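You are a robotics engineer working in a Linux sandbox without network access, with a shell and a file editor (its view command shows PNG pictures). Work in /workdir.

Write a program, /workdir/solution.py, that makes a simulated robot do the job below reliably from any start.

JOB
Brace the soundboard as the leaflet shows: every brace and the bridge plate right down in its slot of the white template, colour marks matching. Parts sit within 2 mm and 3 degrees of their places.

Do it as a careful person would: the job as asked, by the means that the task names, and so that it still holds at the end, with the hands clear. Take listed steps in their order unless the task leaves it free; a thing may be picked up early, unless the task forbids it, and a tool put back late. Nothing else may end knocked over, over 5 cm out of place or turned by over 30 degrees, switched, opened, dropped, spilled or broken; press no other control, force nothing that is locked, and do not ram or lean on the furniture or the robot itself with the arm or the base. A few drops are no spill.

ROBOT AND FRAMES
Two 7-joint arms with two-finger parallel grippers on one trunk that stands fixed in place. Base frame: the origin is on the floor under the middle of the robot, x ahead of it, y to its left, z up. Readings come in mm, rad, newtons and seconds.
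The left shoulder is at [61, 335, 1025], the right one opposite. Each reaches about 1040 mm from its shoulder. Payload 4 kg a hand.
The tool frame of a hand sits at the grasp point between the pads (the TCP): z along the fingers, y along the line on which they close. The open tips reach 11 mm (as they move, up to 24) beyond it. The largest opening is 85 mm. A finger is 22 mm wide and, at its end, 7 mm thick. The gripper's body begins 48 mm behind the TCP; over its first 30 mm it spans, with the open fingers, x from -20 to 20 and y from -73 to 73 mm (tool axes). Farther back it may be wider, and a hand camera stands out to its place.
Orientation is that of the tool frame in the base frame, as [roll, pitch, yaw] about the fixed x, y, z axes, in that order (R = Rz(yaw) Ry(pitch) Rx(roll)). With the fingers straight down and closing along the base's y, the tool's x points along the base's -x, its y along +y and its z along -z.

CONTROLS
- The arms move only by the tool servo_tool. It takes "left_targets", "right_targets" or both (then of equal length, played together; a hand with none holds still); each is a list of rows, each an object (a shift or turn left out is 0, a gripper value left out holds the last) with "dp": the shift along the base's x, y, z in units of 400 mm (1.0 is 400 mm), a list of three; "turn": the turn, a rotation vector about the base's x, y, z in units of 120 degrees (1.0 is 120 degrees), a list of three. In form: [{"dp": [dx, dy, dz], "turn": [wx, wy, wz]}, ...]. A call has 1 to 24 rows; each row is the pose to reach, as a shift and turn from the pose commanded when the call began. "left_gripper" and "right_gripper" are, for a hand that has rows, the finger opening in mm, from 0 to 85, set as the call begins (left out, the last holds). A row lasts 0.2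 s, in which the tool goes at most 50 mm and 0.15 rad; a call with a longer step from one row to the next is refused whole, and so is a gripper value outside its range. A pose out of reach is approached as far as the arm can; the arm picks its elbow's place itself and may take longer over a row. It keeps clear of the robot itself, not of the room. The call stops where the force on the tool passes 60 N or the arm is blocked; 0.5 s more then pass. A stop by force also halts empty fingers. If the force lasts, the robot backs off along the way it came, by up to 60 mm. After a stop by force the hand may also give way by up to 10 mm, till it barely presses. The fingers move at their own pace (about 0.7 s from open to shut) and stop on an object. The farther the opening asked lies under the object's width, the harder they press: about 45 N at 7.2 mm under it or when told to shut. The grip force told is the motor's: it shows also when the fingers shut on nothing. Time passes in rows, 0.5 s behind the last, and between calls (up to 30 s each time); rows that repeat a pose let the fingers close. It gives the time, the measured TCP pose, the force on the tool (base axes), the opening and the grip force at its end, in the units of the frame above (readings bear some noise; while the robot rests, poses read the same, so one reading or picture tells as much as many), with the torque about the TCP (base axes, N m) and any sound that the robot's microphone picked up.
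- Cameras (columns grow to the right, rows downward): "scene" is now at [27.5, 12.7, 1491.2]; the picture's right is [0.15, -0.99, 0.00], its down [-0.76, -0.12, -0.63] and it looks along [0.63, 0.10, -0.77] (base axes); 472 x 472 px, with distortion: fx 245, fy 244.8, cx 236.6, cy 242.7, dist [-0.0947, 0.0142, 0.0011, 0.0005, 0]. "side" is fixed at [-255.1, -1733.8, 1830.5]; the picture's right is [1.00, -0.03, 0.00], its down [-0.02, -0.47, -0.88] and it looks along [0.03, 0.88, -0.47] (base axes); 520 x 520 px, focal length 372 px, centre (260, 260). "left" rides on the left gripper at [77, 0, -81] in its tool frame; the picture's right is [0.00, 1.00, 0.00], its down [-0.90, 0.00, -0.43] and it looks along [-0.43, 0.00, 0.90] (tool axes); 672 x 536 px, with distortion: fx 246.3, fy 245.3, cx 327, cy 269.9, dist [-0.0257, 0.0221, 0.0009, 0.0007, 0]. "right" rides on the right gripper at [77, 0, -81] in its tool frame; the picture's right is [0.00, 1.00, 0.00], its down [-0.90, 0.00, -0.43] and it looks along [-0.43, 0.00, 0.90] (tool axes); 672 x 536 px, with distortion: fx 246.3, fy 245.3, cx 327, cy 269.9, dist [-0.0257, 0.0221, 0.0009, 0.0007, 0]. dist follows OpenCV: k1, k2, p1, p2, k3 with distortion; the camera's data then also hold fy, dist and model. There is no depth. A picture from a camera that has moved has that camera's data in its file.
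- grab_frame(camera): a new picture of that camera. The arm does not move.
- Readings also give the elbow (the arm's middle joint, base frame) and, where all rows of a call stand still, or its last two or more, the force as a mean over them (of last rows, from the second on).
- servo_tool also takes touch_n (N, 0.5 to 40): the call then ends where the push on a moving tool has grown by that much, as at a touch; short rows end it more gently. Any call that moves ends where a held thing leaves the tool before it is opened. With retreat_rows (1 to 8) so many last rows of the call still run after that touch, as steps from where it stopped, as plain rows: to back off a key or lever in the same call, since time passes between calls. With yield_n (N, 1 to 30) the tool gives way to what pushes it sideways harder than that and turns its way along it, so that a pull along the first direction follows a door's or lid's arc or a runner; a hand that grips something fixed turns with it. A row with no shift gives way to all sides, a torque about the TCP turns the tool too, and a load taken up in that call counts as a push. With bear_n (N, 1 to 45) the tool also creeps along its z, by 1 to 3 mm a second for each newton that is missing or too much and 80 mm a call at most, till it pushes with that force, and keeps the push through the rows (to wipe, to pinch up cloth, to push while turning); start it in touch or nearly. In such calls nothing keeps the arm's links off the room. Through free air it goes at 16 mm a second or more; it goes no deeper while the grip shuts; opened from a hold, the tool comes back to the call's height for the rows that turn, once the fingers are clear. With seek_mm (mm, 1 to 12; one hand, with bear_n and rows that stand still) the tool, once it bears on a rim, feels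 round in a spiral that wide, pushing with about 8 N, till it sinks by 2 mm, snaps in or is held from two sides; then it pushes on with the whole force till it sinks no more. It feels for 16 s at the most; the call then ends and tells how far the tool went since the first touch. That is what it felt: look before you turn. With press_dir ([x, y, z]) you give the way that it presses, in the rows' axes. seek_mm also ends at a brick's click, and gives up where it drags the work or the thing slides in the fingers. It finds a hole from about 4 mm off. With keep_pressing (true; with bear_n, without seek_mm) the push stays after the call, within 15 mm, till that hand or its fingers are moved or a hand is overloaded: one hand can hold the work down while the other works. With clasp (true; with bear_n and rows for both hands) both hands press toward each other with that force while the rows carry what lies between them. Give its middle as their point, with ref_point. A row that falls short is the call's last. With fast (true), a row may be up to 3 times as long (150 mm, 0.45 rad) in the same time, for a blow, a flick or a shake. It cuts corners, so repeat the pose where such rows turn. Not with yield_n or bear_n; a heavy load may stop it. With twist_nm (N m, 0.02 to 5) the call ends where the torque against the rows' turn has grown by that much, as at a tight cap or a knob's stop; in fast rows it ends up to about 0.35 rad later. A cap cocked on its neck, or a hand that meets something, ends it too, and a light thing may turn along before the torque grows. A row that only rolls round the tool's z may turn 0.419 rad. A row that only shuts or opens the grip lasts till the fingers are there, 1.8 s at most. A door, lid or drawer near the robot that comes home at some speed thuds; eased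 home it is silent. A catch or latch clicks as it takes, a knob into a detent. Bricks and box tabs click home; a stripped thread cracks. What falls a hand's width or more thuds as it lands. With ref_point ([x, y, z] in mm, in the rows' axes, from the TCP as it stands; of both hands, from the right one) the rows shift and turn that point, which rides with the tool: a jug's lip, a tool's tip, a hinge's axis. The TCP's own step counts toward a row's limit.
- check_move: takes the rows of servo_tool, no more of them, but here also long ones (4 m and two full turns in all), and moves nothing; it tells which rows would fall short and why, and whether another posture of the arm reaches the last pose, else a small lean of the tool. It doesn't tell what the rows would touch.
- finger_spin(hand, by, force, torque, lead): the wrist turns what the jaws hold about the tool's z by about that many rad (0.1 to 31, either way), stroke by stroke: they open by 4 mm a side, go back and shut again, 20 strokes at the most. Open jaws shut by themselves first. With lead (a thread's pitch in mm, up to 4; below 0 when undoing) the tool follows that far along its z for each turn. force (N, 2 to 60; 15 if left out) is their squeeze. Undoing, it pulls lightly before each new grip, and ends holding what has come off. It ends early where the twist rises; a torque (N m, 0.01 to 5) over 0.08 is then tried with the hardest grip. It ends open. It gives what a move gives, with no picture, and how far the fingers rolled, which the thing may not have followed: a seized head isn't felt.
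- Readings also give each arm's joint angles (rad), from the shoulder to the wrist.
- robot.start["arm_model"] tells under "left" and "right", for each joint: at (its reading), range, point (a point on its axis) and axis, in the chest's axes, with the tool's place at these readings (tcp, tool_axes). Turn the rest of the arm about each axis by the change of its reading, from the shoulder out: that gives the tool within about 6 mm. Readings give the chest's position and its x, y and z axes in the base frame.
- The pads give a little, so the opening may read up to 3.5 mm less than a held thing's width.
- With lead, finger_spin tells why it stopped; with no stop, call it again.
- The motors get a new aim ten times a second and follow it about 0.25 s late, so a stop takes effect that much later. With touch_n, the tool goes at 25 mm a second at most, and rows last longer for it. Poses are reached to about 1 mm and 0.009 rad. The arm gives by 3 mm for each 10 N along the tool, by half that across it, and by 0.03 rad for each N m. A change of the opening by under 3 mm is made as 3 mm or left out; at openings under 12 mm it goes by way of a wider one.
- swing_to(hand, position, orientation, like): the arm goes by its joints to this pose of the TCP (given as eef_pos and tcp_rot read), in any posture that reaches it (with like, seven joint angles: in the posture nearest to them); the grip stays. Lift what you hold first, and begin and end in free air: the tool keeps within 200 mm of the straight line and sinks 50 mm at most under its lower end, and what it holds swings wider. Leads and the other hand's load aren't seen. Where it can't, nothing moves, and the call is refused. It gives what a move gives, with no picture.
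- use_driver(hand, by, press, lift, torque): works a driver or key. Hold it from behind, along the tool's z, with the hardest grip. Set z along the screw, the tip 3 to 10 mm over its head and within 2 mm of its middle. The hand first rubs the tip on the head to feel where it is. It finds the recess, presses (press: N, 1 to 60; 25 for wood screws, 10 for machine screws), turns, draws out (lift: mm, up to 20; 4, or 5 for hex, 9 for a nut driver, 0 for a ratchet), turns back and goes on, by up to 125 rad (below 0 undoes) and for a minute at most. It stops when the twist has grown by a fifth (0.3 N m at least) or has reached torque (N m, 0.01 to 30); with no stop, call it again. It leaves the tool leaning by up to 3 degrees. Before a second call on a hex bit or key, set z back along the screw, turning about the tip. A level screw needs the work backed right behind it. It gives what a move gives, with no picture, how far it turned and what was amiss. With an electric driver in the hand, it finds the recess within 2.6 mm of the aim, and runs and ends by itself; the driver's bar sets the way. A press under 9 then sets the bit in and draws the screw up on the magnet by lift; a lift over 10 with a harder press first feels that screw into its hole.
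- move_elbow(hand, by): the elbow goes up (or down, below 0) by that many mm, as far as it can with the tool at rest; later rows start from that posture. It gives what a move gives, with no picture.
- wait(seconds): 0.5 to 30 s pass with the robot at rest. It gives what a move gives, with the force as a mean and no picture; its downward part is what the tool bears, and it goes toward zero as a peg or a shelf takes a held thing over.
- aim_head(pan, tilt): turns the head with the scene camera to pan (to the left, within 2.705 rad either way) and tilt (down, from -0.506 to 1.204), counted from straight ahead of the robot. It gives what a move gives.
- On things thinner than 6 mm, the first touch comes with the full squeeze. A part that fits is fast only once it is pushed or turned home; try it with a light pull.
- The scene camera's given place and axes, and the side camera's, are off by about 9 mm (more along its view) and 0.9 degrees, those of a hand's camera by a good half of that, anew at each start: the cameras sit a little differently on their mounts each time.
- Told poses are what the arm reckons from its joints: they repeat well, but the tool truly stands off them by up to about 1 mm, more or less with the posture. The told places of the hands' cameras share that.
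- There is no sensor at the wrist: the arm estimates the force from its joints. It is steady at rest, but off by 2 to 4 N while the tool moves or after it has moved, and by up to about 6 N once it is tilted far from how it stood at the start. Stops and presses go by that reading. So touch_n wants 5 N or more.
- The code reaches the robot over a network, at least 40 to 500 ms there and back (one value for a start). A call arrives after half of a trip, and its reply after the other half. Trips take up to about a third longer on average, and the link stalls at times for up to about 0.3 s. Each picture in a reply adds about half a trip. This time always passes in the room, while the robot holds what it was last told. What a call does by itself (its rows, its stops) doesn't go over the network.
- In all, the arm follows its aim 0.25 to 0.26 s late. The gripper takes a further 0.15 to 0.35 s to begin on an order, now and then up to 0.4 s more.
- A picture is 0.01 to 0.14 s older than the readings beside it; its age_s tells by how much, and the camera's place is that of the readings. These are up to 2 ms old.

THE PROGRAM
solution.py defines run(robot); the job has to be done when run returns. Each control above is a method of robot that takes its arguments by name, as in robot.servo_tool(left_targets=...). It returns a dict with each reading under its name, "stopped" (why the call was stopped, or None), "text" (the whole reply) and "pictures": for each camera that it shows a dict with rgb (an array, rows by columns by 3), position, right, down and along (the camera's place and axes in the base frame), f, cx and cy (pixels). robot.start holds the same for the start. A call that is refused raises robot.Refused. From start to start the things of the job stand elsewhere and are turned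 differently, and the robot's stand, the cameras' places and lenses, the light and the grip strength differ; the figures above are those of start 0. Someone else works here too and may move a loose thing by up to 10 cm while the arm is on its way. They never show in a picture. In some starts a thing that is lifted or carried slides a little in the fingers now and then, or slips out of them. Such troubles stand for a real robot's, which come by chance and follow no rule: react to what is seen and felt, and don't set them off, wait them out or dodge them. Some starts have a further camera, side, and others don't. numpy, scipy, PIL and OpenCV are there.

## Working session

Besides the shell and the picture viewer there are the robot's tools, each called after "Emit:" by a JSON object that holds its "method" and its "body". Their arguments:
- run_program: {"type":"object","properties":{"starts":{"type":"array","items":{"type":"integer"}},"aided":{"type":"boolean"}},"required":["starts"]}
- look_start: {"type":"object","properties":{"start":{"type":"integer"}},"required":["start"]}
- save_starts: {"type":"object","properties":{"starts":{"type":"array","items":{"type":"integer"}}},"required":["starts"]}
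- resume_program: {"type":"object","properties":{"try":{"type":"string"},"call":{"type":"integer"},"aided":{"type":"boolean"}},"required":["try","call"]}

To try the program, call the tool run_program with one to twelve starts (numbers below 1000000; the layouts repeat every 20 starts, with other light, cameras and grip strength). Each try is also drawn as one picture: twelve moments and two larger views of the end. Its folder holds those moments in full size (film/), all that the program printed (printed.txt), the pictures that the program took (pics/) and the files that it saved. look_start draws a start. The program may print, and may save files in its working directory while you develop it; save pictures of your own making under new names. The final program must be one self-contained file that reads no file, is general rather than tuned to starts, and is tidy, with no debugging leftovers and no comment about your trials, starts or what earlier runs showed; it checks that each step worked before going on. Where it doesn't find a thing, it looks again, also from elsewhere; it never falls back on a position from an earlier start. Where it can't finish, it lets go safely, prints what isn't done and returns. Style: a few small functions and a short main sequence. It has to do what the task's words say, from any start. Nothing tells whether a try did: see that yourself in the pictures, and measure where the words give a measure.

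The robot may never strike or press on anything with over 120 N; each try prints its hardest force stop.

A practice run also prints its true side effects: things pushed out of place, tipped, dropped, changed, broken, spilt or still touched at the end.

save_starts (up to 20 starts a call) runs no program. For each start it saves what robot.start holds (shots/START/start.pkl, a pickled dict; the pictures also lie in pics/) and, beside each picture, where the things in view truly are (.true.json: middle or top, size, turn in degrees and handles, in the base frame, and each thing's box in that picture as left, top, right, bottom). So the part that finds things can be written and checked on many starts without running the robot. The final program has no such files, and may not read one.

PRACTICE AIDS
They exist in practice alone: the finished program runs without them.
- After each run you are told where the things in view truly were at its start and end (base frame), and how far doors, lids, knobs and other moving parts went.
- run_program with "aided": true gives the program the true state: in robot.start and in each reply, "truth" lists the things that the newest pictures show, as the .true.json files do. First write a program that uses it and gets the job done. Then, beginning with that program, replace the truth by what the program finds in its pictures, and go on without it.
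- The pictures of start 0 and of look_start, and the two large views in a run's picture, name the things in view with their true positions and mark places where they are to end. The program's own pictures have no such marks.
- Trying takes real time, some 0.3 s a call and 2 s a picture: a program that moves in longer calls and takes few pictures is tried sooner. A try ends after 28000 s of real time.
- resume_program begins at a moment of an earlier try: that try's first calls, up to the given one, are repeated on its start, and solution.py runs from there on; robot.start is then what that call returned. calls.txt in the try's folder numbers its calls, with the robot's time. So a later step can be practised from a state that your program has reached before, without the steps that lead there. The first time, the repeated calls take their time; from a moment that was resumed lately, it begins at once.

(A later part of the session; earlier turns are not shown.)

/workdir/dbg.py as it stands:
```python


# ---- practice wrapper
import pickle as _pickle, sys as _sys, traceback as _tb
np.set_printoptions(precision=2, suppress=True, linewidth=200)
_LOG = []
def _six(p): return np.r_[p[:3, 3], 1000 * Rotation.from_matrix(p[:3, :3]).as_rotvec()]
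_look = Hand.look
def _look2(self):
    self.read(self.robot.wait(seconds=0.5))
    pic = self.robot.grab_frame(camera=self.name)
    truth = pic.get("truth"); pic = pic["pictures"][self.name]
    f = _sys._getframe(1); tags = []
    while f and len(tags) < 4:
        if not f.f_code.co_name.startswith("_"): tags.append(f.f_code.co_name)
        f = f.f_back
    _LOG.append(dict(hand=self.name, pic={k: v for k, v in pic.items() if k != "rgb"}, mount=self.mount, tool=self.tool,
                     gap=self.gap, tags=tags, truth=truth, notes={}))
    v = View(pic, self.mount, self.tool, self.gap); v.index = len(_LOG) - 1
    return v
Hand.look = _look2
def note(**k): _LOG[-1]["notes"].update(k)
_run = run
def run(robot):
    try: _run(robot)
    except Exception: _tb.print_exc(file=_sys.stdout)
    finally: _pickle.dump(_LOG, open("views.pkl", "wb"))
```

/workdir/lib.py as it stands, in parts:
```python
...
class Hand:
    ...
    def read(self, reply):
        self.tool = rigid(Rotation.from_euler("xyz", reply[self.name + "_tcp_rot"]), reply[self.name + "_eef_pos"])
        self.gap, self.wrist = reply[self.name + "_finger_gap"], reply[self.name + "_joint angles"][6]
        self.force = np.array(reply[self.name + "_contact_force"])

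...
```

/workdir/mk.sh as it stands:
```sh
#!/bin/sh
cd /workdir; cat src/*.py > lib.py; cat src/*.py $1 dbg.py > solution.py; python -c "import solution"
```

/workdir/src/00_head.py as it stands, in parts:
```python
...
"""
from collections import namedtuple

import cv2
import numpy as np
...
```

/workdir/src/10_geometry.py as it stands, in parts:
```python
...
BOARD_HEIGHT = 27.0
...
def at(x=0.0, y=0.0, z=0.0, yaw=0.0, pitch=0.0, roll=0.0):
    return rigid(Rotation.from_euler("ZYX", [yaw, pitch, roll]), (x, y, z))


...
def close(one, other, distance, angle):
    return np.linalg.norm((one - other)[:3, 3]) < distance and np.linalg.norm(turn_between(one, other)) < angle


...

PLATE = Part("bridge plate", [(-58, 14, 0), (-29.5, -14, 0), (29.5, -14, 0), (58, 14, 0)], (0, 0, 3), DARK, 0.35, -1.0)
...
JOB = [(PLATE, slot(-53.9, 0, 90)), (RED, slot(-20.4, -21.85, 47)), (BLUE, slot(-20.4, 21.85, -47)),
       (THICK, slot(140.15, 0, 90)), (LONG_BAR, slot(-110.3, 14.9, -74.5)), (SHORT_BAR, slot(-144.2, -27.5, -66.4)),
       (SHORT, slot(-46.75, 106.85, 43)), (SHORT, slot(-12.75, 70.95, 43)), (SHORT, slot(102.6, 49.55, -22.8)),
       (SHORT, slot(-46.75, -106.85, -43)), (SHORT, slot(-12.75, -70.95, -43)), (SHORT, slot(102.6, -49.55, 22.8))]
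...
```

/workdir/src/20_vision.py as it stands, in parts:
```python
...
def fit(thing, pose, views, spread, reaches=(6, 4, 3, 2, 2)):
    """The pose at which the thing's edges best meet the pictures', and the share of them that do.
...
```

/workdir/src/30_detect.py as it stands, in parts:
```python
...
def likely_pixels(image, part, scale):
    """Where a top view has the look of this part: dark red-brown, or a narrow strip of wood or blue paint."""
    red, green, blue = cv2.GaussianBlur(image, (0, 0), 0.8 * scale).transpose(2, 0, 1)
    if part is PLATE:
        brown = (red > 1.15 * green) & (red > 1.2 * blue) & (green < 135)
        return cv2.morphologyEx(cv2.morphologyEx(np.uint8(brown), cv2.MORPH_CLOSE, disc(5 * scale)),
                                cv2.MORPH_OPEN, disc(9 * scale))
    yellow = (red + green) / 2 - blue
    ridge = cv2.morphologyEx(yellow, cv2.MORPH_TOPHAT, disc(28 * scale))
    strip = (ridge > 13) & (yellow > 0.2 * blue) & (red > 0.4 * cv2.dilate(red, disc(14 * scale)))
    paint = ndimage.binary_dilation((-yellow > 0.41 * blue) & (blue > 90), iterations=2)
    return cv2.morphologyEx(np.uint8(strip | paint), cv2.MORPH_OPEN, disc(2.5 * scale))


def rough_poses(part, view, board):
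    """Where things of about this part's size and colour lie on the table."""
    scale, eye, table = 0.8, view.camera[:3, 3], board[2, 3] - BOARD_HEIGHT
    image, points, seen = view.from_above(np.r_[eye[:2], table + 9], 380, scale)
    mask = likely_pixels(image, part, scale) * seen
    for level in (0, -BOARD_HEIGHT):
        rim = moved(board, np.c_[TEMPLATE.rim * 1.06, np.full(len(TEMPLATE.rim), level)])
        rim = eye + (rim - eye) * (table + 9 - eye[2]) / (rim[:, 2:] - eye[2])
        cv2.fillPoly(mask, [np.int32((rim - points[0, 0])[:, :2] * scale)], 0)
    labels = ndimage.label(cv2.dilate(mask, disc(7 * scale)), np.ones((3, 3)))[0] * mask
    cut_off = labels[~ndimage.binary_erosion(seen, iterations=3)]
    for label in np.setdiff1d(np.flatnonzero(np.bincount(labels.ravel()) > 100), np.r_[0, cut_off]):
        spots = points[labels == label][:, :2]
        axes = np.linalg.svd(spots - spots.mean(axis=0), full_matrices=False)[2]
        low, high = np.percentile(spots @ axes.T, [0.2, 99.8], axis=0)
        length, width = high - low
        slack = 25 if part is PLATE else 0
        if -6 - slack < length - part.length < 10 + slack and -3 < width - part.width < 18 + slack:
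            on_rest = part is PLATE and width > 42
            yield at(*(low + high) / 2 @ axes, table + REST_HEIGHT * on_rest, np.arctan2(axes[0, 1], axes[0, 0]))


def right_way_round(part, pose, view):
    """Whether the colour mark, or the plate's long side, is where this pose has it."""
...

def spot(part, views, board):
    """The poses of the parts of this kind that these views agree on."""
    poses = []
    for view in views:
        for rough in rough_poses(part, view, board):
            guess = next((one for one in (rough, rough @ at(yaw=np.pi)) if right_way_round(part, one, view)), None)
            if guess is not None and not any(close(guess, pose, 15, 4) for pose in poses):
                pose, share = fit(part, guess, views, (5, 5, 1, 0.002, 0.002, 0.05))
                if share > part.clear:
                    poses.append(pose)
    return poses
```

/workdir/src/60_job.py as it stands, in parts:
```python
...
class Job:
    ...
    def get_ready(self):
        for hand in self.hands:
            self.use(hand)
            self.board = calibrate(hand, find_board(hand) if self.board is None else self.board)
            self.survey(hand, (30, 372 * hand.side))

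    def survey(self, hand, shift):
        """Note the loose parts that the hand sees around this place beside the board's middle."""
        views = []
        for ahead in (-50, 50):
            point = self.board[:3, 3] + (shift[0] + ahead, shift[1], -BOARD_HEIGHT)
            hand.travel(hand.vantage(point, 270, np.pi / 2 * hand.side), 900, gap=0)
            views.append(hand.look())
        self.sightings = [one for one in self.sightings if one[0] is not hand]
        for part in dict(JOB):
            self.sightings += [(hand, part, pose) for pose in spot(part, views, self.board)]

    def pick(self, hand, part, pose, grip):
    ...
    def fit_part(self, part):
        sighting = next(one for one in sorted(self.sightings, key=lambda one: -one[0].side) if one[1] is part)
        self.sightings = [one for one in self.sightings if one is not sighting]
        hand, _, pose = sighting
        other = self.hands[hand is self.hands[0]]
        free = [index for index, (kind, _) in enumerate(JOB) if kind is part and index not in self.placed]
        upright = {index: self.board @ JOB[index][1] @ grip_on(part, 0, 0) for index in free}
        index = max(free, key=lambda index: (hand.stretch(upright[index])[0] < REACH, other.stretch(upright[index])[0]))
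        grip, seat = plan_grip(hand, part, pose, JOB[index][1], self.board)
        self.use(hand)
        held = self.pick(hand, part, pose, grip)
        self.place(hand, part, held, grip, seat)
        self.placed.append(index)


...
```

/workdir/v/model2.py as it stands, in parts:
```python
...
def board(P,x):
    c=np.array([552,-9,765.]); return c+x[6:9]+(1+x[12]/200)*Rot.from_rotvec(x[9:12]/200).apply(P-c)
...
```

View /workdir/v/a.png

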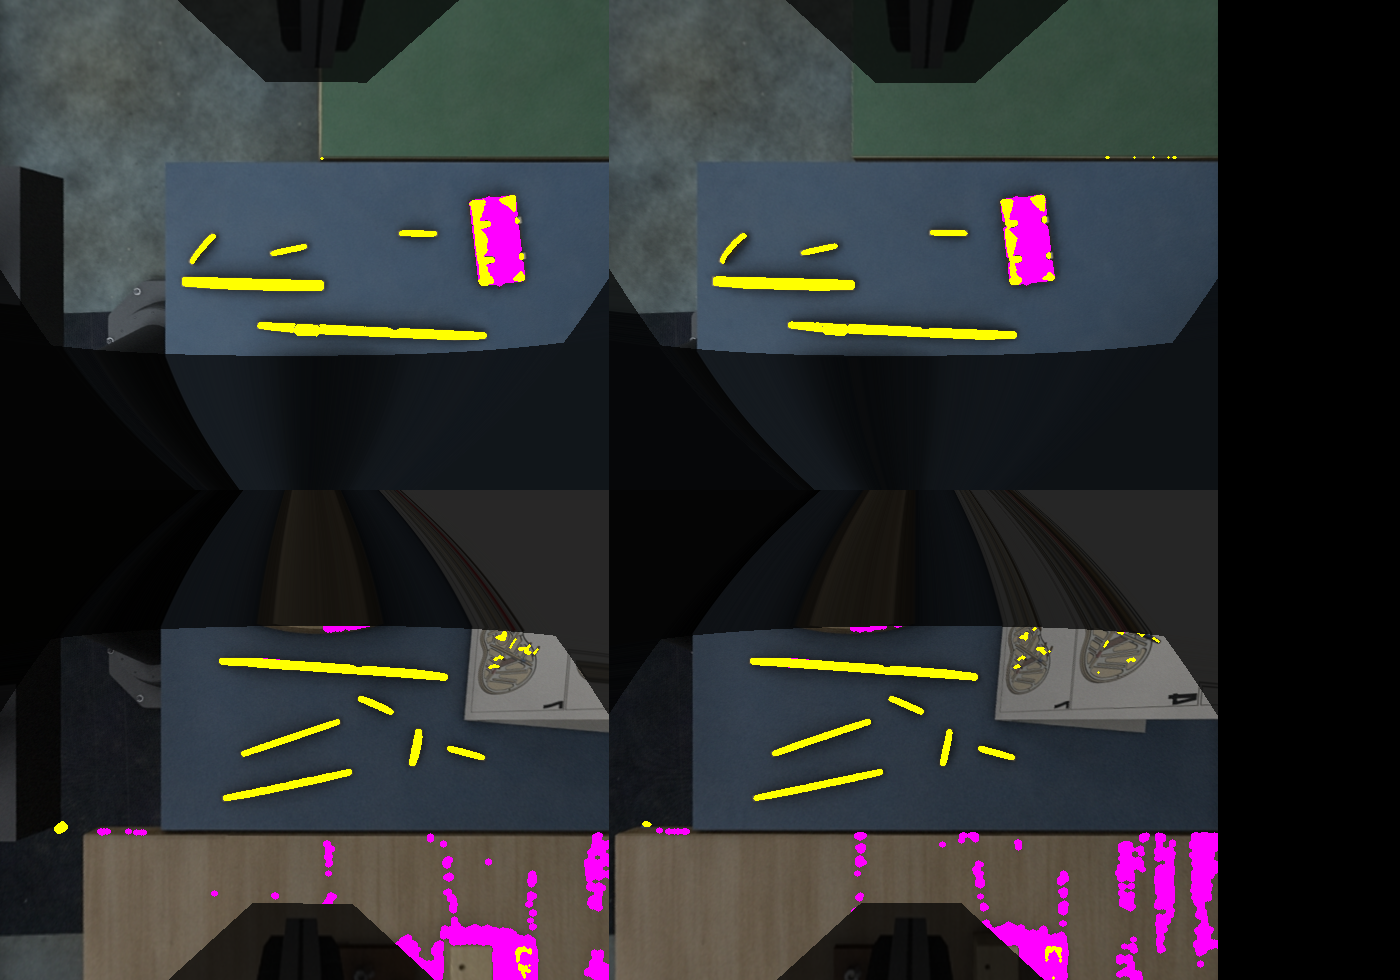

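```bash
cd /workdir && python - <<'E'
s=open('src/30_detect.py').read()
s=s.replace("(red > 1.15 * green) & (red > 1.2 * blue)","(red > 1.22 * green) & (red > 1.2 * blue)")
s=s.replace("if -6 - slack < length","if -10 - slack < length")
a=s.index("def spot(")
s=s[:a]+'''def spot(views, board):
    """The loose parts that these views agree on, with their poses; the clearest first."""
    found, parts = [], []
    for part, view in product(dict(JOB), views):
        for rough in rough_poses(part, view, board):
            for guess in [one for one in (rough, rough @ at(yaw=np.pi)) if right_way_round(part, one, view)][:1]:
                found.append((part, *fit(part, guess, views, (5, 5, 1, 0.002, 0.002, 0.05))))
    for part, pose, share in sorted(found, key=lambda one: -one[2]):
        if share > part.clear and not any(close(pose, other, 15, 4) for _, other in parts):
            parts.append((part, pose))
    return parts
'''
open('src/30_detect.py','w').write(s)
s=open('src/00_head.py').read()
s=s.replace("import namedtuple\n","import namedtuple\nfrom itertools import product\n")
open('src/00_head.py','w').write(s)
s=open('src/10_geometry.py').read()
s=s.replace("DARK, 0.35, -1.0)","DARK, 0.45, -1.0)")
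open('src/10_geometry.py','w').write(s)
s=open('src/60_job.py').read()
s=s.replace('''        for part in dict(JOB):
            self.sightings += [(hand, part, pose) for pose in spot(part, views, self.board)]
''','''        self.sightings += [(hand, part, pose) for part, pose in spot(views, self.board)]
''')
s=s.replace('''        for ahead in (-50, 50):
            point = self.board[:3, 3] + (shift[0] + ahead, shift[1], -BOARD_HEIGHT)
''','''        for ahead, aside in ((50, 20), (-50, -20)):
            point = self.board[:3, 3] + (shift[0] + ahead, shift[1] + aside * hand.side, -BOARD_HEIGHT)
''').replace("(30, 372 * hand.side)","(30, 350 * hand.side + 15)")
s=s.replace("sorted(self.sightings, key=lambda one: -one[0].side) if","sorted(self.sightings, key=lambda one: -one[0].side * (part is SHORT)) if")
open('src/60_job.py','w').write(s)
E
./mk.sh
```

```text
(no output)
```

Emit:
{"method": "run_program", "body": {"starts": [27]}}

```text
start 27: the program ran to its end; ended at 193 s after 113 calls; force stops 0; side effects: br cross low is still touched; picture: runs/012_start27/film.png
truly, at the start (base frame, mm): red-marked cross brace middle [569.0, 243.0, 747.0], turned 4.0 degrees; blue-marked cross brace middle [612.0, -254.0, 747.0], turned 3.0 degrees; thick upper brace middle [462.0, -313.0, 748.0], turned 2.0 degrees; long tone bar middle [511.0, 390.0, 747.0], turned 168.0 degrees; short tone bar middle [515.0, 330.0, 747.0], turned 161.0 degrees; short brace middle [623.0, 289.0, 745.0], turned 24.0 degrees; short brace middle [738.0, 350.0, 745.0], turned 15.0 degrees; short brace middle [674.0, 342.0, 745.0], turned -78.0 degrees; short brace middle [507.0, -356.0, 745.0], turned -12.0 degrees; short brace middle [398.0, -358.0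, 745.0], turned -51.0 degrees; short brace middle [671.0, -377.0, 745.0], turned 1.0 degrees; rosewood bridge plate middle [770.0, -368.0, 759.0], turned -7.0 degrees; spruce soundboard middle [552.0, -9.0, 754.0], turned -90.0 degrees; wing nut middle [557.0, 622.0, 759.0], turned -48.0 degrees; wing nut middle [602.0, 622.0, 759.0], turned -48.0 degrees; brass locating pin middle [650.0, 652.0, 766.0], turned -90.0 degrees
truly, at the end (base frame, mm): red-marked cross brace middle [532.0, 4.0, 789.0], turned -43.0 degrees; blue-marked cross brace middle [612.0, -254.0, 747.0], turned 3.0 degrees; thick upper brace middle [462.0, -313.0, 748.0], turned 2.0 degrees; long tone bar middle [511.0, 390.0, 747.0], turned 168.0 degrees; short tone bar middle [515.0, 330.0, 747.0], turned 161.0 degrees; short brace middle [674.0, 342.0, 745.0], turned -78.0 degrees; short brace middle [507.0, -356.0, 745.0], turned -12.0 degrees; short brace middle [398.0, -358.0, 745.0], turned -51.0 degrees; short brace middle [671.0, -377.0, 745.0], turned 1.0 degrees; rosewood bridge plate middle [553.0, 36.0, 764.0], turned -90.0 degrees; spruce soundboard middle [552.0, -9.0, 754.0], turned -90.0 degrees; leaflet middle [849.0, 106.0, 873.0], turned -85.0 degrees; bridge plate rest middle [770.0, -368.0, 748.0], turned -97.0 degrees
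[('r', 'short b'), ('r', 'short b'), ('r', 'short b'), ('r', 'blue cr'), ('r', 'bridge '), ('r', 'thick u'), ('l', 'long to'), ('l', 'red cro'), ('l', 'short b'), ('l', 'short b'), ('l', 'short t'), ('l', 'short b')]
felt 0.8535158467598194
bridge plate right pick 0.65 0.66 0.82 z 758.2 gap 28.1 [ 0.08  0.45 -0.1 ] [ 0.48 -0.14  0.5   1.87 -0.89 -3.93]
  held 1.00 [-0.09  0.04  1.37] at [-0.76 -1.64 18.32  1.06  2.58 -3.21]
  held 0.95 [-1.18 -0.   -6.6 ] at [-1.12 -0.48  7.04  2.65  1.69 -1.91]
   plate [ 0.42 -0.11  5.34  1.51 -0.31  5.1 ]
   plate [-0.4   0.62  5.14  2.67  0.69  0.1 ]
   plate [-0.   -0.13  5.14  0.67  0.67  0.1 ]
  released 0.90 [ 0.73  0.28  0.01  2.62  0.1  -4.05]
red cross brace left pick 0.94 0.96 0.97 z 740.1 gap 8.0 [ 0.12 -0.05  0.95] [-0.55  0.06  1.34 -1.16  4.23 -0.49]
Traceback (most recent call last):
  File "solution.py", line 745, in run
    try: _run(robot)
         ~~~~^^^^^^^
  File "solution.py", line 718, in run
    job.fit_part(part)
    ~~~~~~~~~~~~^^^^^^
  File "solution.py", line 709, in fit_part
    self.place(hand, part, held, grip, seat)
    ~~~~~~~~~~^^^^^^^^^^^^^^^^^^^^^^^^^^^^^^
  File "solution.py", line 662, in place
    held, grip = self.sight(hand, part, held)
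                 ~~~~~~~~~~^^^^^^^^^^^^^^^^^^
  File "solution.py", line 653, in sight
    raise Trouble(f"the {part.name} or the board is not to be seen")
<run_path>.Trouble: the red cross brace or the board is not to be seen
```

```bash
cd /workdir && cat mk.sh && wc -l src/*.py dbg.py v/*.py && cat src/00_head.py | cut -c1-200 && cat src/10_geometry.py
```

```text
#!/bin/sh
cd /workdir; cat src/*.py > lib.py; cat src/*.py $1 dbg.py > solution.py; python -c "import solution"
   46 src/00_head.py
  168 src/10_geometry.py
  138 src/20_vision.py
   66 src/30_detect.py
   98 src/40_hand.py
   34 src/50_setup.py
  170 src/60_job.py
   27 dbg.py
   14 v/cam.py
   10 v/lg.py
   55 v/model1.py
   48 v/model2.py
   40 v/model3.py
   31 v/model4.py
   22 v/model5.py
   18 v/reach.py
   12 v/show.py
   11 v/t1.py
   12 v/t10.py
   14 v/t11.py
   16 v/t12.py
   14 v/t13.py
   10 v/t14.py
    6 v/t15.py
   13 v/t16.py
   13 v/t2.py
   10 v/t3.py
   20 v/t4.py
   43 v/t5.py
    6 v/t6.py
   16 v/t7.py
    9 v/t8.py
    9 v/t9.py
    9 v/truths.py
   48 v/util.py
 1276 total
"""Brace a guitar soundboard: every brace and the bridge plate goes into its slot of the white template.

Lengths are in mm and angles in rad. A pose is a 4x4 matrix. The board's frame lies in the template's top, where
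the two cross slots meet, with x toward the neck. A part's frame lies in the middle of its foot, with x along it.
"""
from collections import namedtuple
from itertools import product

import cv2
import numpy as np
from scipy import ndimage
from scipy.optimize import least_squares
from scipy.spatial.transform import Rotation

# The template's rim and windows: halves of symmetric outlines, outlines with a mirror twin, and single ones.
HALVED = """
    191.4,0 191.1,19 189.8,39 187.1,59.1 184.3,71.1 181.3,80.1 177.4,88.2 172.7,95 166.3,101.5 158.5,106.8
    150.3,110.8 141.3,113.6 132.3,115.1 122.2,115.5 106.9,113.7 68.4,104.3 56.3,103 44.3,103.6 32.1,106.3
    16.6,112.2 -23.4,134.2 -38.2,140.4 -51.1,144.5 -65.1,147.7 -79.7,149.5 -92.7,150 -106.3,149.3 -116.6,147.6
    -126.7,145.1 -137.8,140.9 -147.6,135.8 -156.9,129.6 -167.4,120.5 -175,112.1 -181.3,103.6 -187.8,92.3
    -194.1,77.8 -198,65.3 -201.6,50.4 -204,35.9 -206,17.7 -206.6,0;
    20.1,0 20.7,3.2 22.9,6.4 61.8,48.2 64.5,49.9 67.7,50.7 71.5,50 119.8,29.6 122.5,28 124.5,25.6 125.6,22.2
    125.8,0;
    154.6,0 154.6,69.6 155.6,73.2 157.9,75.9 160.7,77.3 164.1,77.7 167.9,76.3 170.7,73.4 173.2,66.4 176.1,51.1
    178.1,34.2 179.1,16.5 179.3,0"""
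PAIRED = """
    -100.6,131.4 -98.3,135.7 -93.8,138.1 -84.5,138 -74.1,137 -59.8,134.5 -52.4,132.1 -49.1,128.3 -48.4,124.3
    -49.4,121 -50.9,118.8 -68.1,102.8 -71.3,101.1 -75.2,101 -77.8,102.1 -80,103.7 -98.5,123.6 -100.3,126.7;
    -3.2,109.3 -0.6,105.9 0.1,103 -0.1,100.5 -1.9,96.9 -34.8,66.3 -39,64.7 -43.2,65.5 -46.3,67.6 -53,75.1
    -54.2,77.8 -54.4,81 -53.5,83.9 -51.7,86.4 -21.5,114.4 -17.3,115.7 -13.6,115.2;
    92.7,97.8 100.2,100.1 115.9,103 120.6,102.3 123.4,99.9 125,97.5 125.7,94.1 125.7,67.3 125.2,62.6 122.7,58.8
    118.7,56.9 114.2,57.3 94,65.8 90.8,68.1 89.1,71.4 88.8,74.6 89.6,77.4 92.8,82 89.1,86.7 88.4,90.8 89.7,94.7;
    53.3,89.6 56.2,86.2 57,82.7 56.5,79.8 54.7,76.9 18.8,38.2 5.7,24.3 2.9,22.8 -0.8,22.2 -5.1,23.7 -19.2,38.7
    -20.8,42.8 -20.5,46.3 -18.6,49.7 18,83.7 18.6,84.7 19.4,89.8 22,93.2 25.1,94.7 28.3,95 40,92.3 50.2,91"""
SINGLE = """
    -188.6,24 -185.8,24.6 -182.4,24 -179.7,22.4 -177.5,19.2 -125.7,-99.6 -121.5,-104.5 -120.9,-108.7
    -122.2,-112.8 -131.7,-123 -135.5,-125.7 -140.4,-126.2 -146.1,-122.8 -155.3,-115.7 -163.6,-107.4 -170.5,-98.4
    -177.4,-86.8 -182.9,-73.5 -187.3,-59.3 -190.8,-42.6 -193.3,-24.2 -194.3,-10.1 -194.4,6.1 -193.8,17.4
    -192.1,21.3;
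    -110.1,94.3 -105.5,93.8 -102.4,91.6 -79,66.4 -76.8,63 -76.4,57.3 -76.4,-0.2 -77.8,-4.1 -80.6,-6.8 -82.7,-7.7
    -85.9,-8 -88.7,-7.3 -91.5,-5.2 -93.6,-1.5 -116.9,82.9 -117.2,87.6 -114.8,91.9;
    -138.9,125.8 -135.8,125.6 -132.9,124.2 -126.9,117.9 -125.4,114.1 -126.2,109.3 -129,106.1 -132.4,104.6
    -145.4,100.9 -146,99.7 -107.8,-38.5 -107.5,-42.1 -109,-45.7 -111.6,-48.2 -114.8,-49.4 -118.1,-49.2
    -120.7,-48.1 -122.8,-46 -124.4,-43.2 -162.4,43.7 -164.2,44.9 -177.9,39 -181.7,38.4 -184.8,39.1 -187,40.7
    -188.5,42.6 -189.6,45.9 -189.4,49.6 -184.7,67.6 -178.8,82.8 -172.8,94.3 -166.3,103.5 -160.3,110.1
    -149.7,119.9 -142.3,124.8"""

SLOT_DEPTH = 4.0
BOARD_HEIGHT = 27.0
TABLE_HEIGHT = 740.0
REST_HEIGHT = 17.0
MARK = (-96.6, -67.3)
FINGER_TIP = 24.0
CAMERA = (77.0, 0.0, -81.0)
WRIST = 309.5
REACH = 715.0
UP = np.array([0.0, 0.0, 1.0])
DOWN = np.diag([-1.0, 1.0, -1.0, 1.0])

# Weights of red, green and blue under which a thing is brighter than what lies around it.
WHITE, WOOD, DARK, GREEN = (0, 0, 1), (0.5, 0.5, -1.4), (3, -6.5, 3), (0, 1, 0)


class Trouble(Exception):
    """A step did not work."""


# ---------------------------------------------------------------- geometry

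def rigid(rotation, position):
    pose = np.eye(4)
    pose[:3, :3], pose[:3, 3] = rotation.as_matrix(), position
    return pose


def at(x=0.0, y=0.0, z=0.0, yaw=0.0, pitch=0.0, roll=0.0):
    return rigid(Rotation.from_euler("ZYX", [yaw, pitch, roll]), (x, y, z))


def nudge(six):
    return rigid(Rotation.from_rotvec(six[3:6]), six[:3])


def moved(pose, points):
    return np.asarray(points, float) @ pose[:3, :3].T + pose[:3, 3]


def raised(pose, height):
    return at(z=height) @ pose


def inverse(pose):
    return np.linalg.inv(pose)


def heading(pose):
    return np.arctan2(-pose[0, 1], pose[1, 1])


def turn_between(start, goal):
    return Rotation.from_matrix(goal[:3, :3] @ start[:3, :3].T).as_rotvec()


def close(one, other, distance, angle):
    return np.linalg.norm((one - other)[:3, 3]) < distance and np.linalg.norm(turn_between(one, other)) < angle


def wrapped(angle):
    return (angle + np.pi) % (2 * np.pi) - np.pi


def unit(vectors):
    return vectors / np.maximum(np.linalg.norm(vectors, axis=-1, keepdims=True), 1e-9)


def edge_samples(start, end, outward, tint, spacing):
    """Rows of point, tangent, outward direction and colour weights along one edge."""
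    start, end = np.asarray(start, float), np.asarray(end, float)
    length = np.linalg.norm(end - start)
    count = max(1, int(np.ceil(length / spacing)))
    points = start + (end - start) * ((np.arange(count) + 0.5) / count)[:, None]
    return np.stack([points] + [np.tile(row, (count, 1)) for row in (unit(end - start), outward, tint)], axis=1)


# ---------------------------------------------------------------- the template and the parts

def read_outlines(text):
    return [np.array([pair.split(",") for pair in outline.split()], float) for outline in text.split(";")]


def mirrored(outline):
    return outline[::-1] * (1, -1)


class Template:
    """The white template's outlines, each with the white on its left."""

    def __init__(self):
        self.outlines = [np.vstack([half, mirrored(half)[1:-1]]) for half in read_outlines(HALVED)]
        self.outlines += read_outlines(PAIRED) + [mirrored(one) for one in read_outlines(PAIRED)]
        self.outlines += read_outlines(SINGLE)
        self.rim = self.outlines[0]
        corners = [np.c_[outline, np.zeros(len(outline))] for outline in self.outlines]
        self.samples = np.vstack([edge_samples(a, b, unit(np.cross(b - a, UP)), WHITE, 3.0)
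                                  for ring in corners for a, b in zip(ring, np.roll(ring, -1, axis=0))])

    def edges(self, eye):
        return self.samples

    def drawing(self, yaw, scale, half):
        """How bright the board is from above: table 0, wood 0.5, template 1."""
        image = np.zeros((2 * half + 1, 2 * half + 1), np.float32)
        slots = [moved(slot, part.footprint)[:, :2] for part, slot in JOB]
        for index, outline in enumerate(self.outlines + slots):
            corners = outline @ at(yaw=yaw)[:2, :2].T * scale + half
            cv2.fillPoly(image, [np.int32(corners * 16)], 0.5 if index else 1.0, shift=4)
        return cv2.GaussianBlur(image, (0, 0), 1.0)


class Part:
    """A convex prism: `ring` is one end face, counterclockwise about `sweep`, which leads to the other.

    It counts as seen where the share `clear` of its edges shows. The fingertips hold it `bite` above its foot.
    `mark` is the colour channel of its mark.
    """

    def __init__(self, name, ring, sweep, tint, clear, bite, mark=None):
        self.name, self.tint, self.clear, self.bite, self.mark = name, tint, clear, bite, mark
        ring, sweep = np.array(ring, float), np.array(sweep, float)
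        self.corners = np.vstack([ring, ring + sweep])
        self.length, self.width, self.height = np.ptp(self.corners, axis=0)
        self.footprint = self.corners[self.corners[:, 2] == 0]
        self.footprint = self.footprint[np.argsort(np.arctan2(self.footprint[:, 1], self.footprint[:, 0]))]
        after, axis = np.roll(ring, -1, axis=0), unit(sweep)
        sides = unit(np.cross(after - ring, axis))
        self.creases = []
        for index, (a, b, side) in enumerate(zip(ring, after, sides)):
            self.creases += [(a, b, side, -axis), (a + sweep, b + sweep, side, axis),
                             (a, a + sweep, side, sides[index - 1])]

    def edges(self, eye):
        """The outline as seen from `eye`, and the ends of the colour mark."""
        rows = [edge_samples(a, b, one + other, self.tint, min(3.0, np.linalg.norm(b - a) / 6))
                for a, b, one, other in self.creases if ((eye - a) @ one > 0) != ((eye - a) @ other > 0)]
        if self.mark is not None:
            rows += [edge_samples((x, -2.5, self.height), (x, 2.5, self.height), (toward, 0, 0), GREEN, 1.0)
                     for x, toward in zip(MARK, (1, -1))]
        return np.vstack(rows)


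def brace(name, length, width, height, flat, toe, mark=None):
    """A brace with a flat top of that length, tapering to `toe` mm high at its ends."""
    profile = [(-length, 0), (-length, toe), (-flat, height), (flat, height), (length, toe), (length, 0)]
    return Part(name, [(x / 2, -width / 2, z) for x, z in profile], (0, width, 0), WOOD, 0.55, height / 2 - 0.3, mark)


def slot(x, y, degrees):
    return at(x, y, -SLOT_DEPTH, np.radians(degrees))


PLATE = Part("bridge plate", [(-58, 14, 0), (-29.5, -14, 0), (29.5, -14, 0), (58, 14, 0)], (0, 0, 3), DARK, 0.45, -1.0)
RED = brace("red cross brace", 290, 8, 15, 200, 5, mark=0)
BLUE = brace("blue cross brace", 290, 8, 15, 200, 5, mark=2)
THICK = brace("thick upper brace", 180, 12, 16, 93, 5.3)
LONG_BAR = brace("long tone bar", 168, 7, 13, 90, 4.8)
SHORT_BAR = brace("short tone bar", 132, 7, 13, 66, 4.8)
SHORT = brace("short brace", 48, 6, 11, 20, 5.6)

# The leaflet's order. Colour marks lie on a part's -x side; so does the board's middle for the short braces.
JOB = [(PLATE, slot(-53.9, 0, 90)), (RED, slot(-20.4, -21.85, 47)), (BLUE, slot(-20.4, 21.85, -47)),
       (THICK, slot(140.15, 0, 90)), (LONG_BAR, slot(-110.3, 14.9, -74.5)), (SHORT_BAR, slot(-144.2, -27.5, -66.4)),
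       (SHORT, slot(-46.75, 106.85, 43)), (SHORT, slot(-12.75, 70.95, 43)), (SHORT, slot(102.6, 49.55, -22.8)),
       (SHORT, slot(-46.75, -106.85, -43)), (SHORT, slot(-12.75, -70.95, -43)), (SHORT, slot(102.6, -49.55, 22.8))]
TEMPLATE = Template()
```

```bash
cd /workdir && cat src/20_vision.py src/30_detect.py
```

```text
# ---------------------------------------------------------------- seeing

class View:
    """One picture of a hand camera, with the camera's and the hand's pose."""

    def __init__(self, picture, mount, tool, gap):
        self.rgb = picture["rgb"].astype(np.float32)
        axes = np.column_stack([picture["right"], picture["down"], picture["along"]])
        self.told = rigid(Rotation.from_matrix(axes), tool[:3, 3]) @ at(0, -34.3, -106.4)
        self.camera = self.told @ mount
        self.focal = np.array([picture["f"], picture.get("fy", picture["f"])])
        self.centre = np.array([picture["cx"], picture["cy"]])
        self.lens = picture.get("dist", np.zeros(5))
        self.tool, self.gap = tool, gap

    def pixels(self, points):
        local = (points - self.camera[:3, 3]) @ self.camera[:3, :3]
        depth = np.maximum(local[..., 2], 0.3 * np.linalg.norm(local, axis=-1))
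        x, y = local[..., 0] / depth, local[..., 1] / depth
        k1, k2, p1, p2, k3 = self.lens
        r2 = x * x + y * y
        radial = 1 + r2 * (k1 + r2 * (k2 + r2 * k3))
        bent = [x * radial + 2 * p1 * x * y + p2 * (r2 + 2 * x * x), y * radial + 2 * p2 * x * y + p1 * (r2 + 2 * y * y)]
        return np.stack(bent, axis=-1) * self.focal + self.centre

    def shows(self, pixels):
        """Whether these pixels lie inside the picture and off the gripper."""
        offset = pixels - self.pixels(moved(self.tool, (11, 0, FINGER_TIP)))
        aside, below = np.abs(offset[..., 0]), offset[..., 1]
        gripper = (below > -5) & (aside < 1.15 * self.gap + 45 + 1.2 * below)
        between = (aside < 0.8 * self.gap) & (below < 125)
        inside = ((pixels > 5) & (pixels < np.array(self.rgb.shape[1::-1]) - 6)).all(axis=-1)
        return inside & (between | ~gripper)

    def colours(self, pixels):
        if not pixels.size:
            return np.zeros(pixels.shape[:2] + (3,))
        return cv2.remap(self.rgb, pixels.astype(np.float32), None, cv2.INTER_CUBIC, borderMode=cv2.BORDER_REPLICATE)

    def from_above(self, middle, half, scale):
        """The level plane through `middle` as an image (x to the right, y down), its points and what of it is seen."""
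        steps = np.arange(-int(half * scale), int(half * scale) + 1) / scale
        points = np.stack(np.meshgrid(steps, steps, [0.0]), axis=-1)[:, :, 0] + middle
        pixels = self.pixels(points)
        return self.colours(pixels), points, self.shows(pixels)

    def find_edges(self, thing, pose, reach):
        """Match the thing's edge points in sight with the picture's edges, up to `reach` pixels away."""
        samples = thing.edges(moved(inverse(pose), self.camera[:3, 3]))
        points, tangents, outward, tints = samples[self.shows(self.pixels(moved(pose, samples[:, 0])))].transpose(1, 0, 2)
        pixels = self.pixels(moved(pose, points))
        along = unit(self.pixels(moved(pose, points + 0.1 * tangents)) - pixels)
        normals = along[:, ::-1] * (1, -1)
        normals *= np.sign(((self.pixels(moved(pose, points + 0.1 * outward)) - pixels) * normals).sum(1))[:, None]
        steps = np.arange(-int(4 * reach) - 8, int(4 * reach) + 9) / 4
        line = pixels[:, None] + normals[:, None] * steps[:, None]
        profile = sum(self.colours(line + side * along[:, None]) for side in (-1, 0, 1)) / 3
        slope = -4 * ndimage.gaussian_filter1d(np.einsum("nsc,nc->ns", profile, tints), 3, axis=1, order=1)
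        peaks = (slope >= np.roll(slope, 1, 1)) & (slope > np.roll(slope, -1, 1)) & (np.abs(steps) <= reach)
        best = (peaks * slope * np.exp(-0.7 * (steps / reach) ** 2)).argmax(axis=1).clip(1, len(steps) - 2)
        rows = np.arange(len(best))
        before, top, after = (slope[rows, best + k] for k in (-1, 0, 1))
        offsets = steps[best] + 0.125 * (before - after) / np.minimum(before - 2 * top + after, -1e-6)
        trust = np.clip((top - 2) / 10, 0, 1) * peaks[rows, best]
        return Edges(self, points, pixels + normals * np.where(trust > 0, offsets, 0)[:, None], normals, trust,
                     np.abs(tangents[:, 0]) < 0.8, (tints != GREEN).any(axis=1))


Edges = namedtuple("Edges", "view points pixels normals trust across outline")


def fit(thing, pose, views, spread, reaches=(6, 4, 3, 2, 2)):
    """The pose at which the thing's edges best meet the pictures', and the share of them that do.

    `spread` tells how far the given pose may be off: along and about the thing's own axes. The seventh unknown
    is the number of pixels by which blur makes the outline look larger. The share is the lesser of those for the
    edges along and across the thing.
    """
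    def misses(seven):
        return np.concatenate([((one.view.pixels(moved(pose @ nudge(seven), one.points)) - one.pixels) * one.normals).sum(1)
                               + seven[6] * one.outline for one in found])

    seven, spread = np.zeros(7), np.r_[spread, 0.5]
    tiny = np.diag([1e-3] * 3 + [1e-5] * 3 + [1e-3])
    for reach in reaches:
        found = [view.find_edges(thing, pose @ nudge(seven), reach + max(seven[6], 0)) for view in views]
        trust = np.concatenate([one.trust for one in found])
        for _ in range(4):
            miss = misses(seven)
            slopes = np.column_stack([(misses(seven + step) - miss) / step.sum() for step in tiny])
            weights = trust / (1 + (miss / (0.25 * reach)) ** 2) / (0.35 * reach) ** 2
            stiffness = slopes.T @ (slopes * weights[:, None]) + np.diag(spread ** -2)
            seven = seven - np.linalg.solve(stiffness, slopes.T @ (weights * miss) + seven / spread ** 2)
    met, across = (np.abs(misses(seven)) < 1) & (trust > 0.15), np.concatenate([one.across for one in found])
    return pose @ nudge(seven), min(met[group].sum() / max(group.sum(), 5) for group in (across, ~across))


def search_board(view, height):
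    """Where the board looks to be in this picture, or None."""
    scale, half, best = 0.3, 68, (0.55, None)
    image, points, seen = view.from_above(np.r_[view.tool[:2, 3], height], 600, scale)
    image = cv2.GaussianBlur(image.min(axis=2), (0, 0), 1.0)
    image[~seen] = image[seen].mean()
    for yaw in np.radians(np.arange(0, 360, 3)):
        match = cv2.matchTemplate(image, TEMPLATE.drawing(yaw, scale, half), cv2.TM_CCOEFF_NORMED)
        _, score, _, (column, row) = cv2.minMaxLoc(match)
        if score > best[0]:
            best = score, at(*points[row + half, column + half], yaw)
    return best[1]


def see_board(view, guess, spread=(8, 8, 8, 0.02, 0.02, 0.04)):
    """The board's pose as this picture shows it, or None."""
    pose, share = fit(TEMPLATE, guess, [view], spread, (8, 5, 3, 2, 2))
    if share < 0.55:
        guess = search_board(view, guess[2, 3])
        if guess is not None:
            pose, share = fit(TEMPLATE, guess, [view], (15, 15, 30, 0.02, 0.02, 0.06), (8, 8, 6, 5, 3, 2, 2))
    return pose if share >= 0.55 else None


def solve_mount(views, boards, touching):
    """The camera's true place on the hand, and the board's pose. In the last view the fingers may touch the board."""
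    def misses(twelve):
        mount, board, rows = nudge(twelve[:6]), boards[0] @ nudge(twelve[6:]), []
        for view, seen in zip(views, boards):
            patch = moved(inverse(seen), view.camera[:3, 3]) * (1, 1, 0) + [(70, 70, 0), (70, -70, 0), (-90, 0, 0)]
            seen = view.told @ mount @ inverse(view.camera) @ seen
            rows += [moved(seen, patch) - moved(board, patch)]
        felt = moved(inverse(seen) @ view.tool, (0, 0, FINGER_TIP))[2]
        return np.r_[np.ravel(rows), 10 * felt * touching, 150 * board[2, :2], 0.03 * twelve[:3], 10 * twelve[3:6]]

    twelve = least_squares(misses, np.zeros(12), x_scale=[1, 1, 1, 0.005, 0.005, 0.005] * 2).x
    if misses(twelve).std() > 0.8:
        raise Trouble("the views of the board disagree")
    return nudge(twelve[:6]), boards[0] @ nudge(twelve[6:])


# ---------------------------------------------------------------- finding loose parts

def disc(diameter):
    return cv2.getStructuringElement(cv2.MORPH_ELLIPSE, (int(diameter) | 1,) * 2)


def likely_pixels(image, part, scale):
    """Where a top view has the look of this part: dark red-brown, or a narrow strip of wood or blue paint."""
    red, green, blue = cv2.GaussianBlur(image, (0, 0), 0.8 * scale).transpose(2, 0, 1)
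    if part is PLATE:
        brown = (red > 1.22 * green) & (red > 1.2 * blue) & (green < 135)
        return cv2.morphologyEx(cv2.morphologyEx(np.uint8(brown), cv2.MORPH_CLOSE, disc(5 * scale)),
                                cv2.MORPH_OPEN, disc(9 * scale))
    yellow = (red + green) / 2 - blue
    ridge = cv2.morphologyEx(yellow, cv2.MORPH_TOPHAT, disc(28 * scale))
    strip = (ridge > 13) & (yellow > 0.2 * blue) & (red > 0.4 * cv2.dilate(red, disc(14 * scale)))
    paint = ndimage.binary_dilation((-yellow > 0.41 * blue) & (blue > 90), iterations=2)
    return cv2.morphologyEx(np.uint8(strip | paint), cv2.MORPH_OPEN, disc(2.5 * scale))


def rough_poses(part, view, board):
    """Where things of about this part's size and colour lie on the table."""
    scale, eye, table = 0.8, view.camera[:3, 3], board[2, 3] - BOARD_HEIGHT
    image, points, seen = view.from_above(np.r_[eye[:2], table + 9], 380, scale)
    mask = likely_pixels(image, part, scale) * seen
    for level in (0, -BOARD_HEIGHT):
        rim = moved(board, np.c_[TEMPLATE.rim * 1.06, np.full(len(TEMPLATE.rim), level)])
        rim = eye + (rim - eye) * (table + 9 - eye[2]) / (rim[:, 2:] - eye[2])
        cv2.fillPoly(mask, [np.int32((rim - points[0, 0])[:, :2] * scale)], 0)
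    labels = ndimage.label(cv2.dilate(mask, disc(7 * scale)), np.ones((3, 3)))[0] * mask
    cut_off = labels[~ndimage.binary_erosion(seen, iterations=3)]
    for label in np.setdiff1d(np.flatnonzero(np.bincount(labels.ravel()) > 100), np.r_[0, cut_off]):
        spots = points[labels == label][:, :2]
        axes = np.linalg.svd(spots - spots.mean(axis=0), full_matrices=False)[2]
        low, high = np.percentile(spots @ axes.T, [0.2, 99.8], axis=0)
        length, width = high - low
        slack = 25 if part is PLATE else 0
        if -10 - slack < length - part.length < 10 + slack and -3 < width - part.width < 18 + slack:
            on_rest = part is PLATE and width > 42
            yield at(*(low + high) / 2 @ axes, table + REST_HEIGHT * on_rest, np.arctan2(axes[0, 1], axes[0, 0]))


def right_way_round(part, pose, view):
    """Whether the colour mark, or the plate's long side, is where this pose has it."""
    def colour(*spots):
        return view.colours(view.pixels(moved(pose, [(x, y, part.height) for x, y in spots]))[None])[0].mean(axis=0)

    if part is PLATE:
        return (colour((-43, 8), (-39, 6), (39, 6), (43, 8)) - colour((-43, -8), (-47, -6), (47, -6), (43, -8))) @ DARK > 0
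    mark = colour((-88, 0), (-82, 0), (-76, 0))
    return part.mark is None or mark[part.mark] > 1.45 * mark[1]


def spot(views, board):
    """The loose parts that these views agree on, with their poses; the clearest first."""
    found, parts = [], []
    for part, view in product(dict(JOB), views):
        for rough in rough_poses(part, view, board):
            for guess in [one for one in (rough, rough @ at(yaw=np.pi)) if right_way_round(part, one, view)][:1]:
                found.append((part, *fit(part, guess, views, (5, 5, 1, 0.002, 0.002, 0.05))))
    for part, pose, share in sorted(found, key=lambda one: -one[2]):
        if share > part.clear and not any(close(pose, other, 15, 4) for _, other in parts):
            parts.append((part, pose))
    return parts
```

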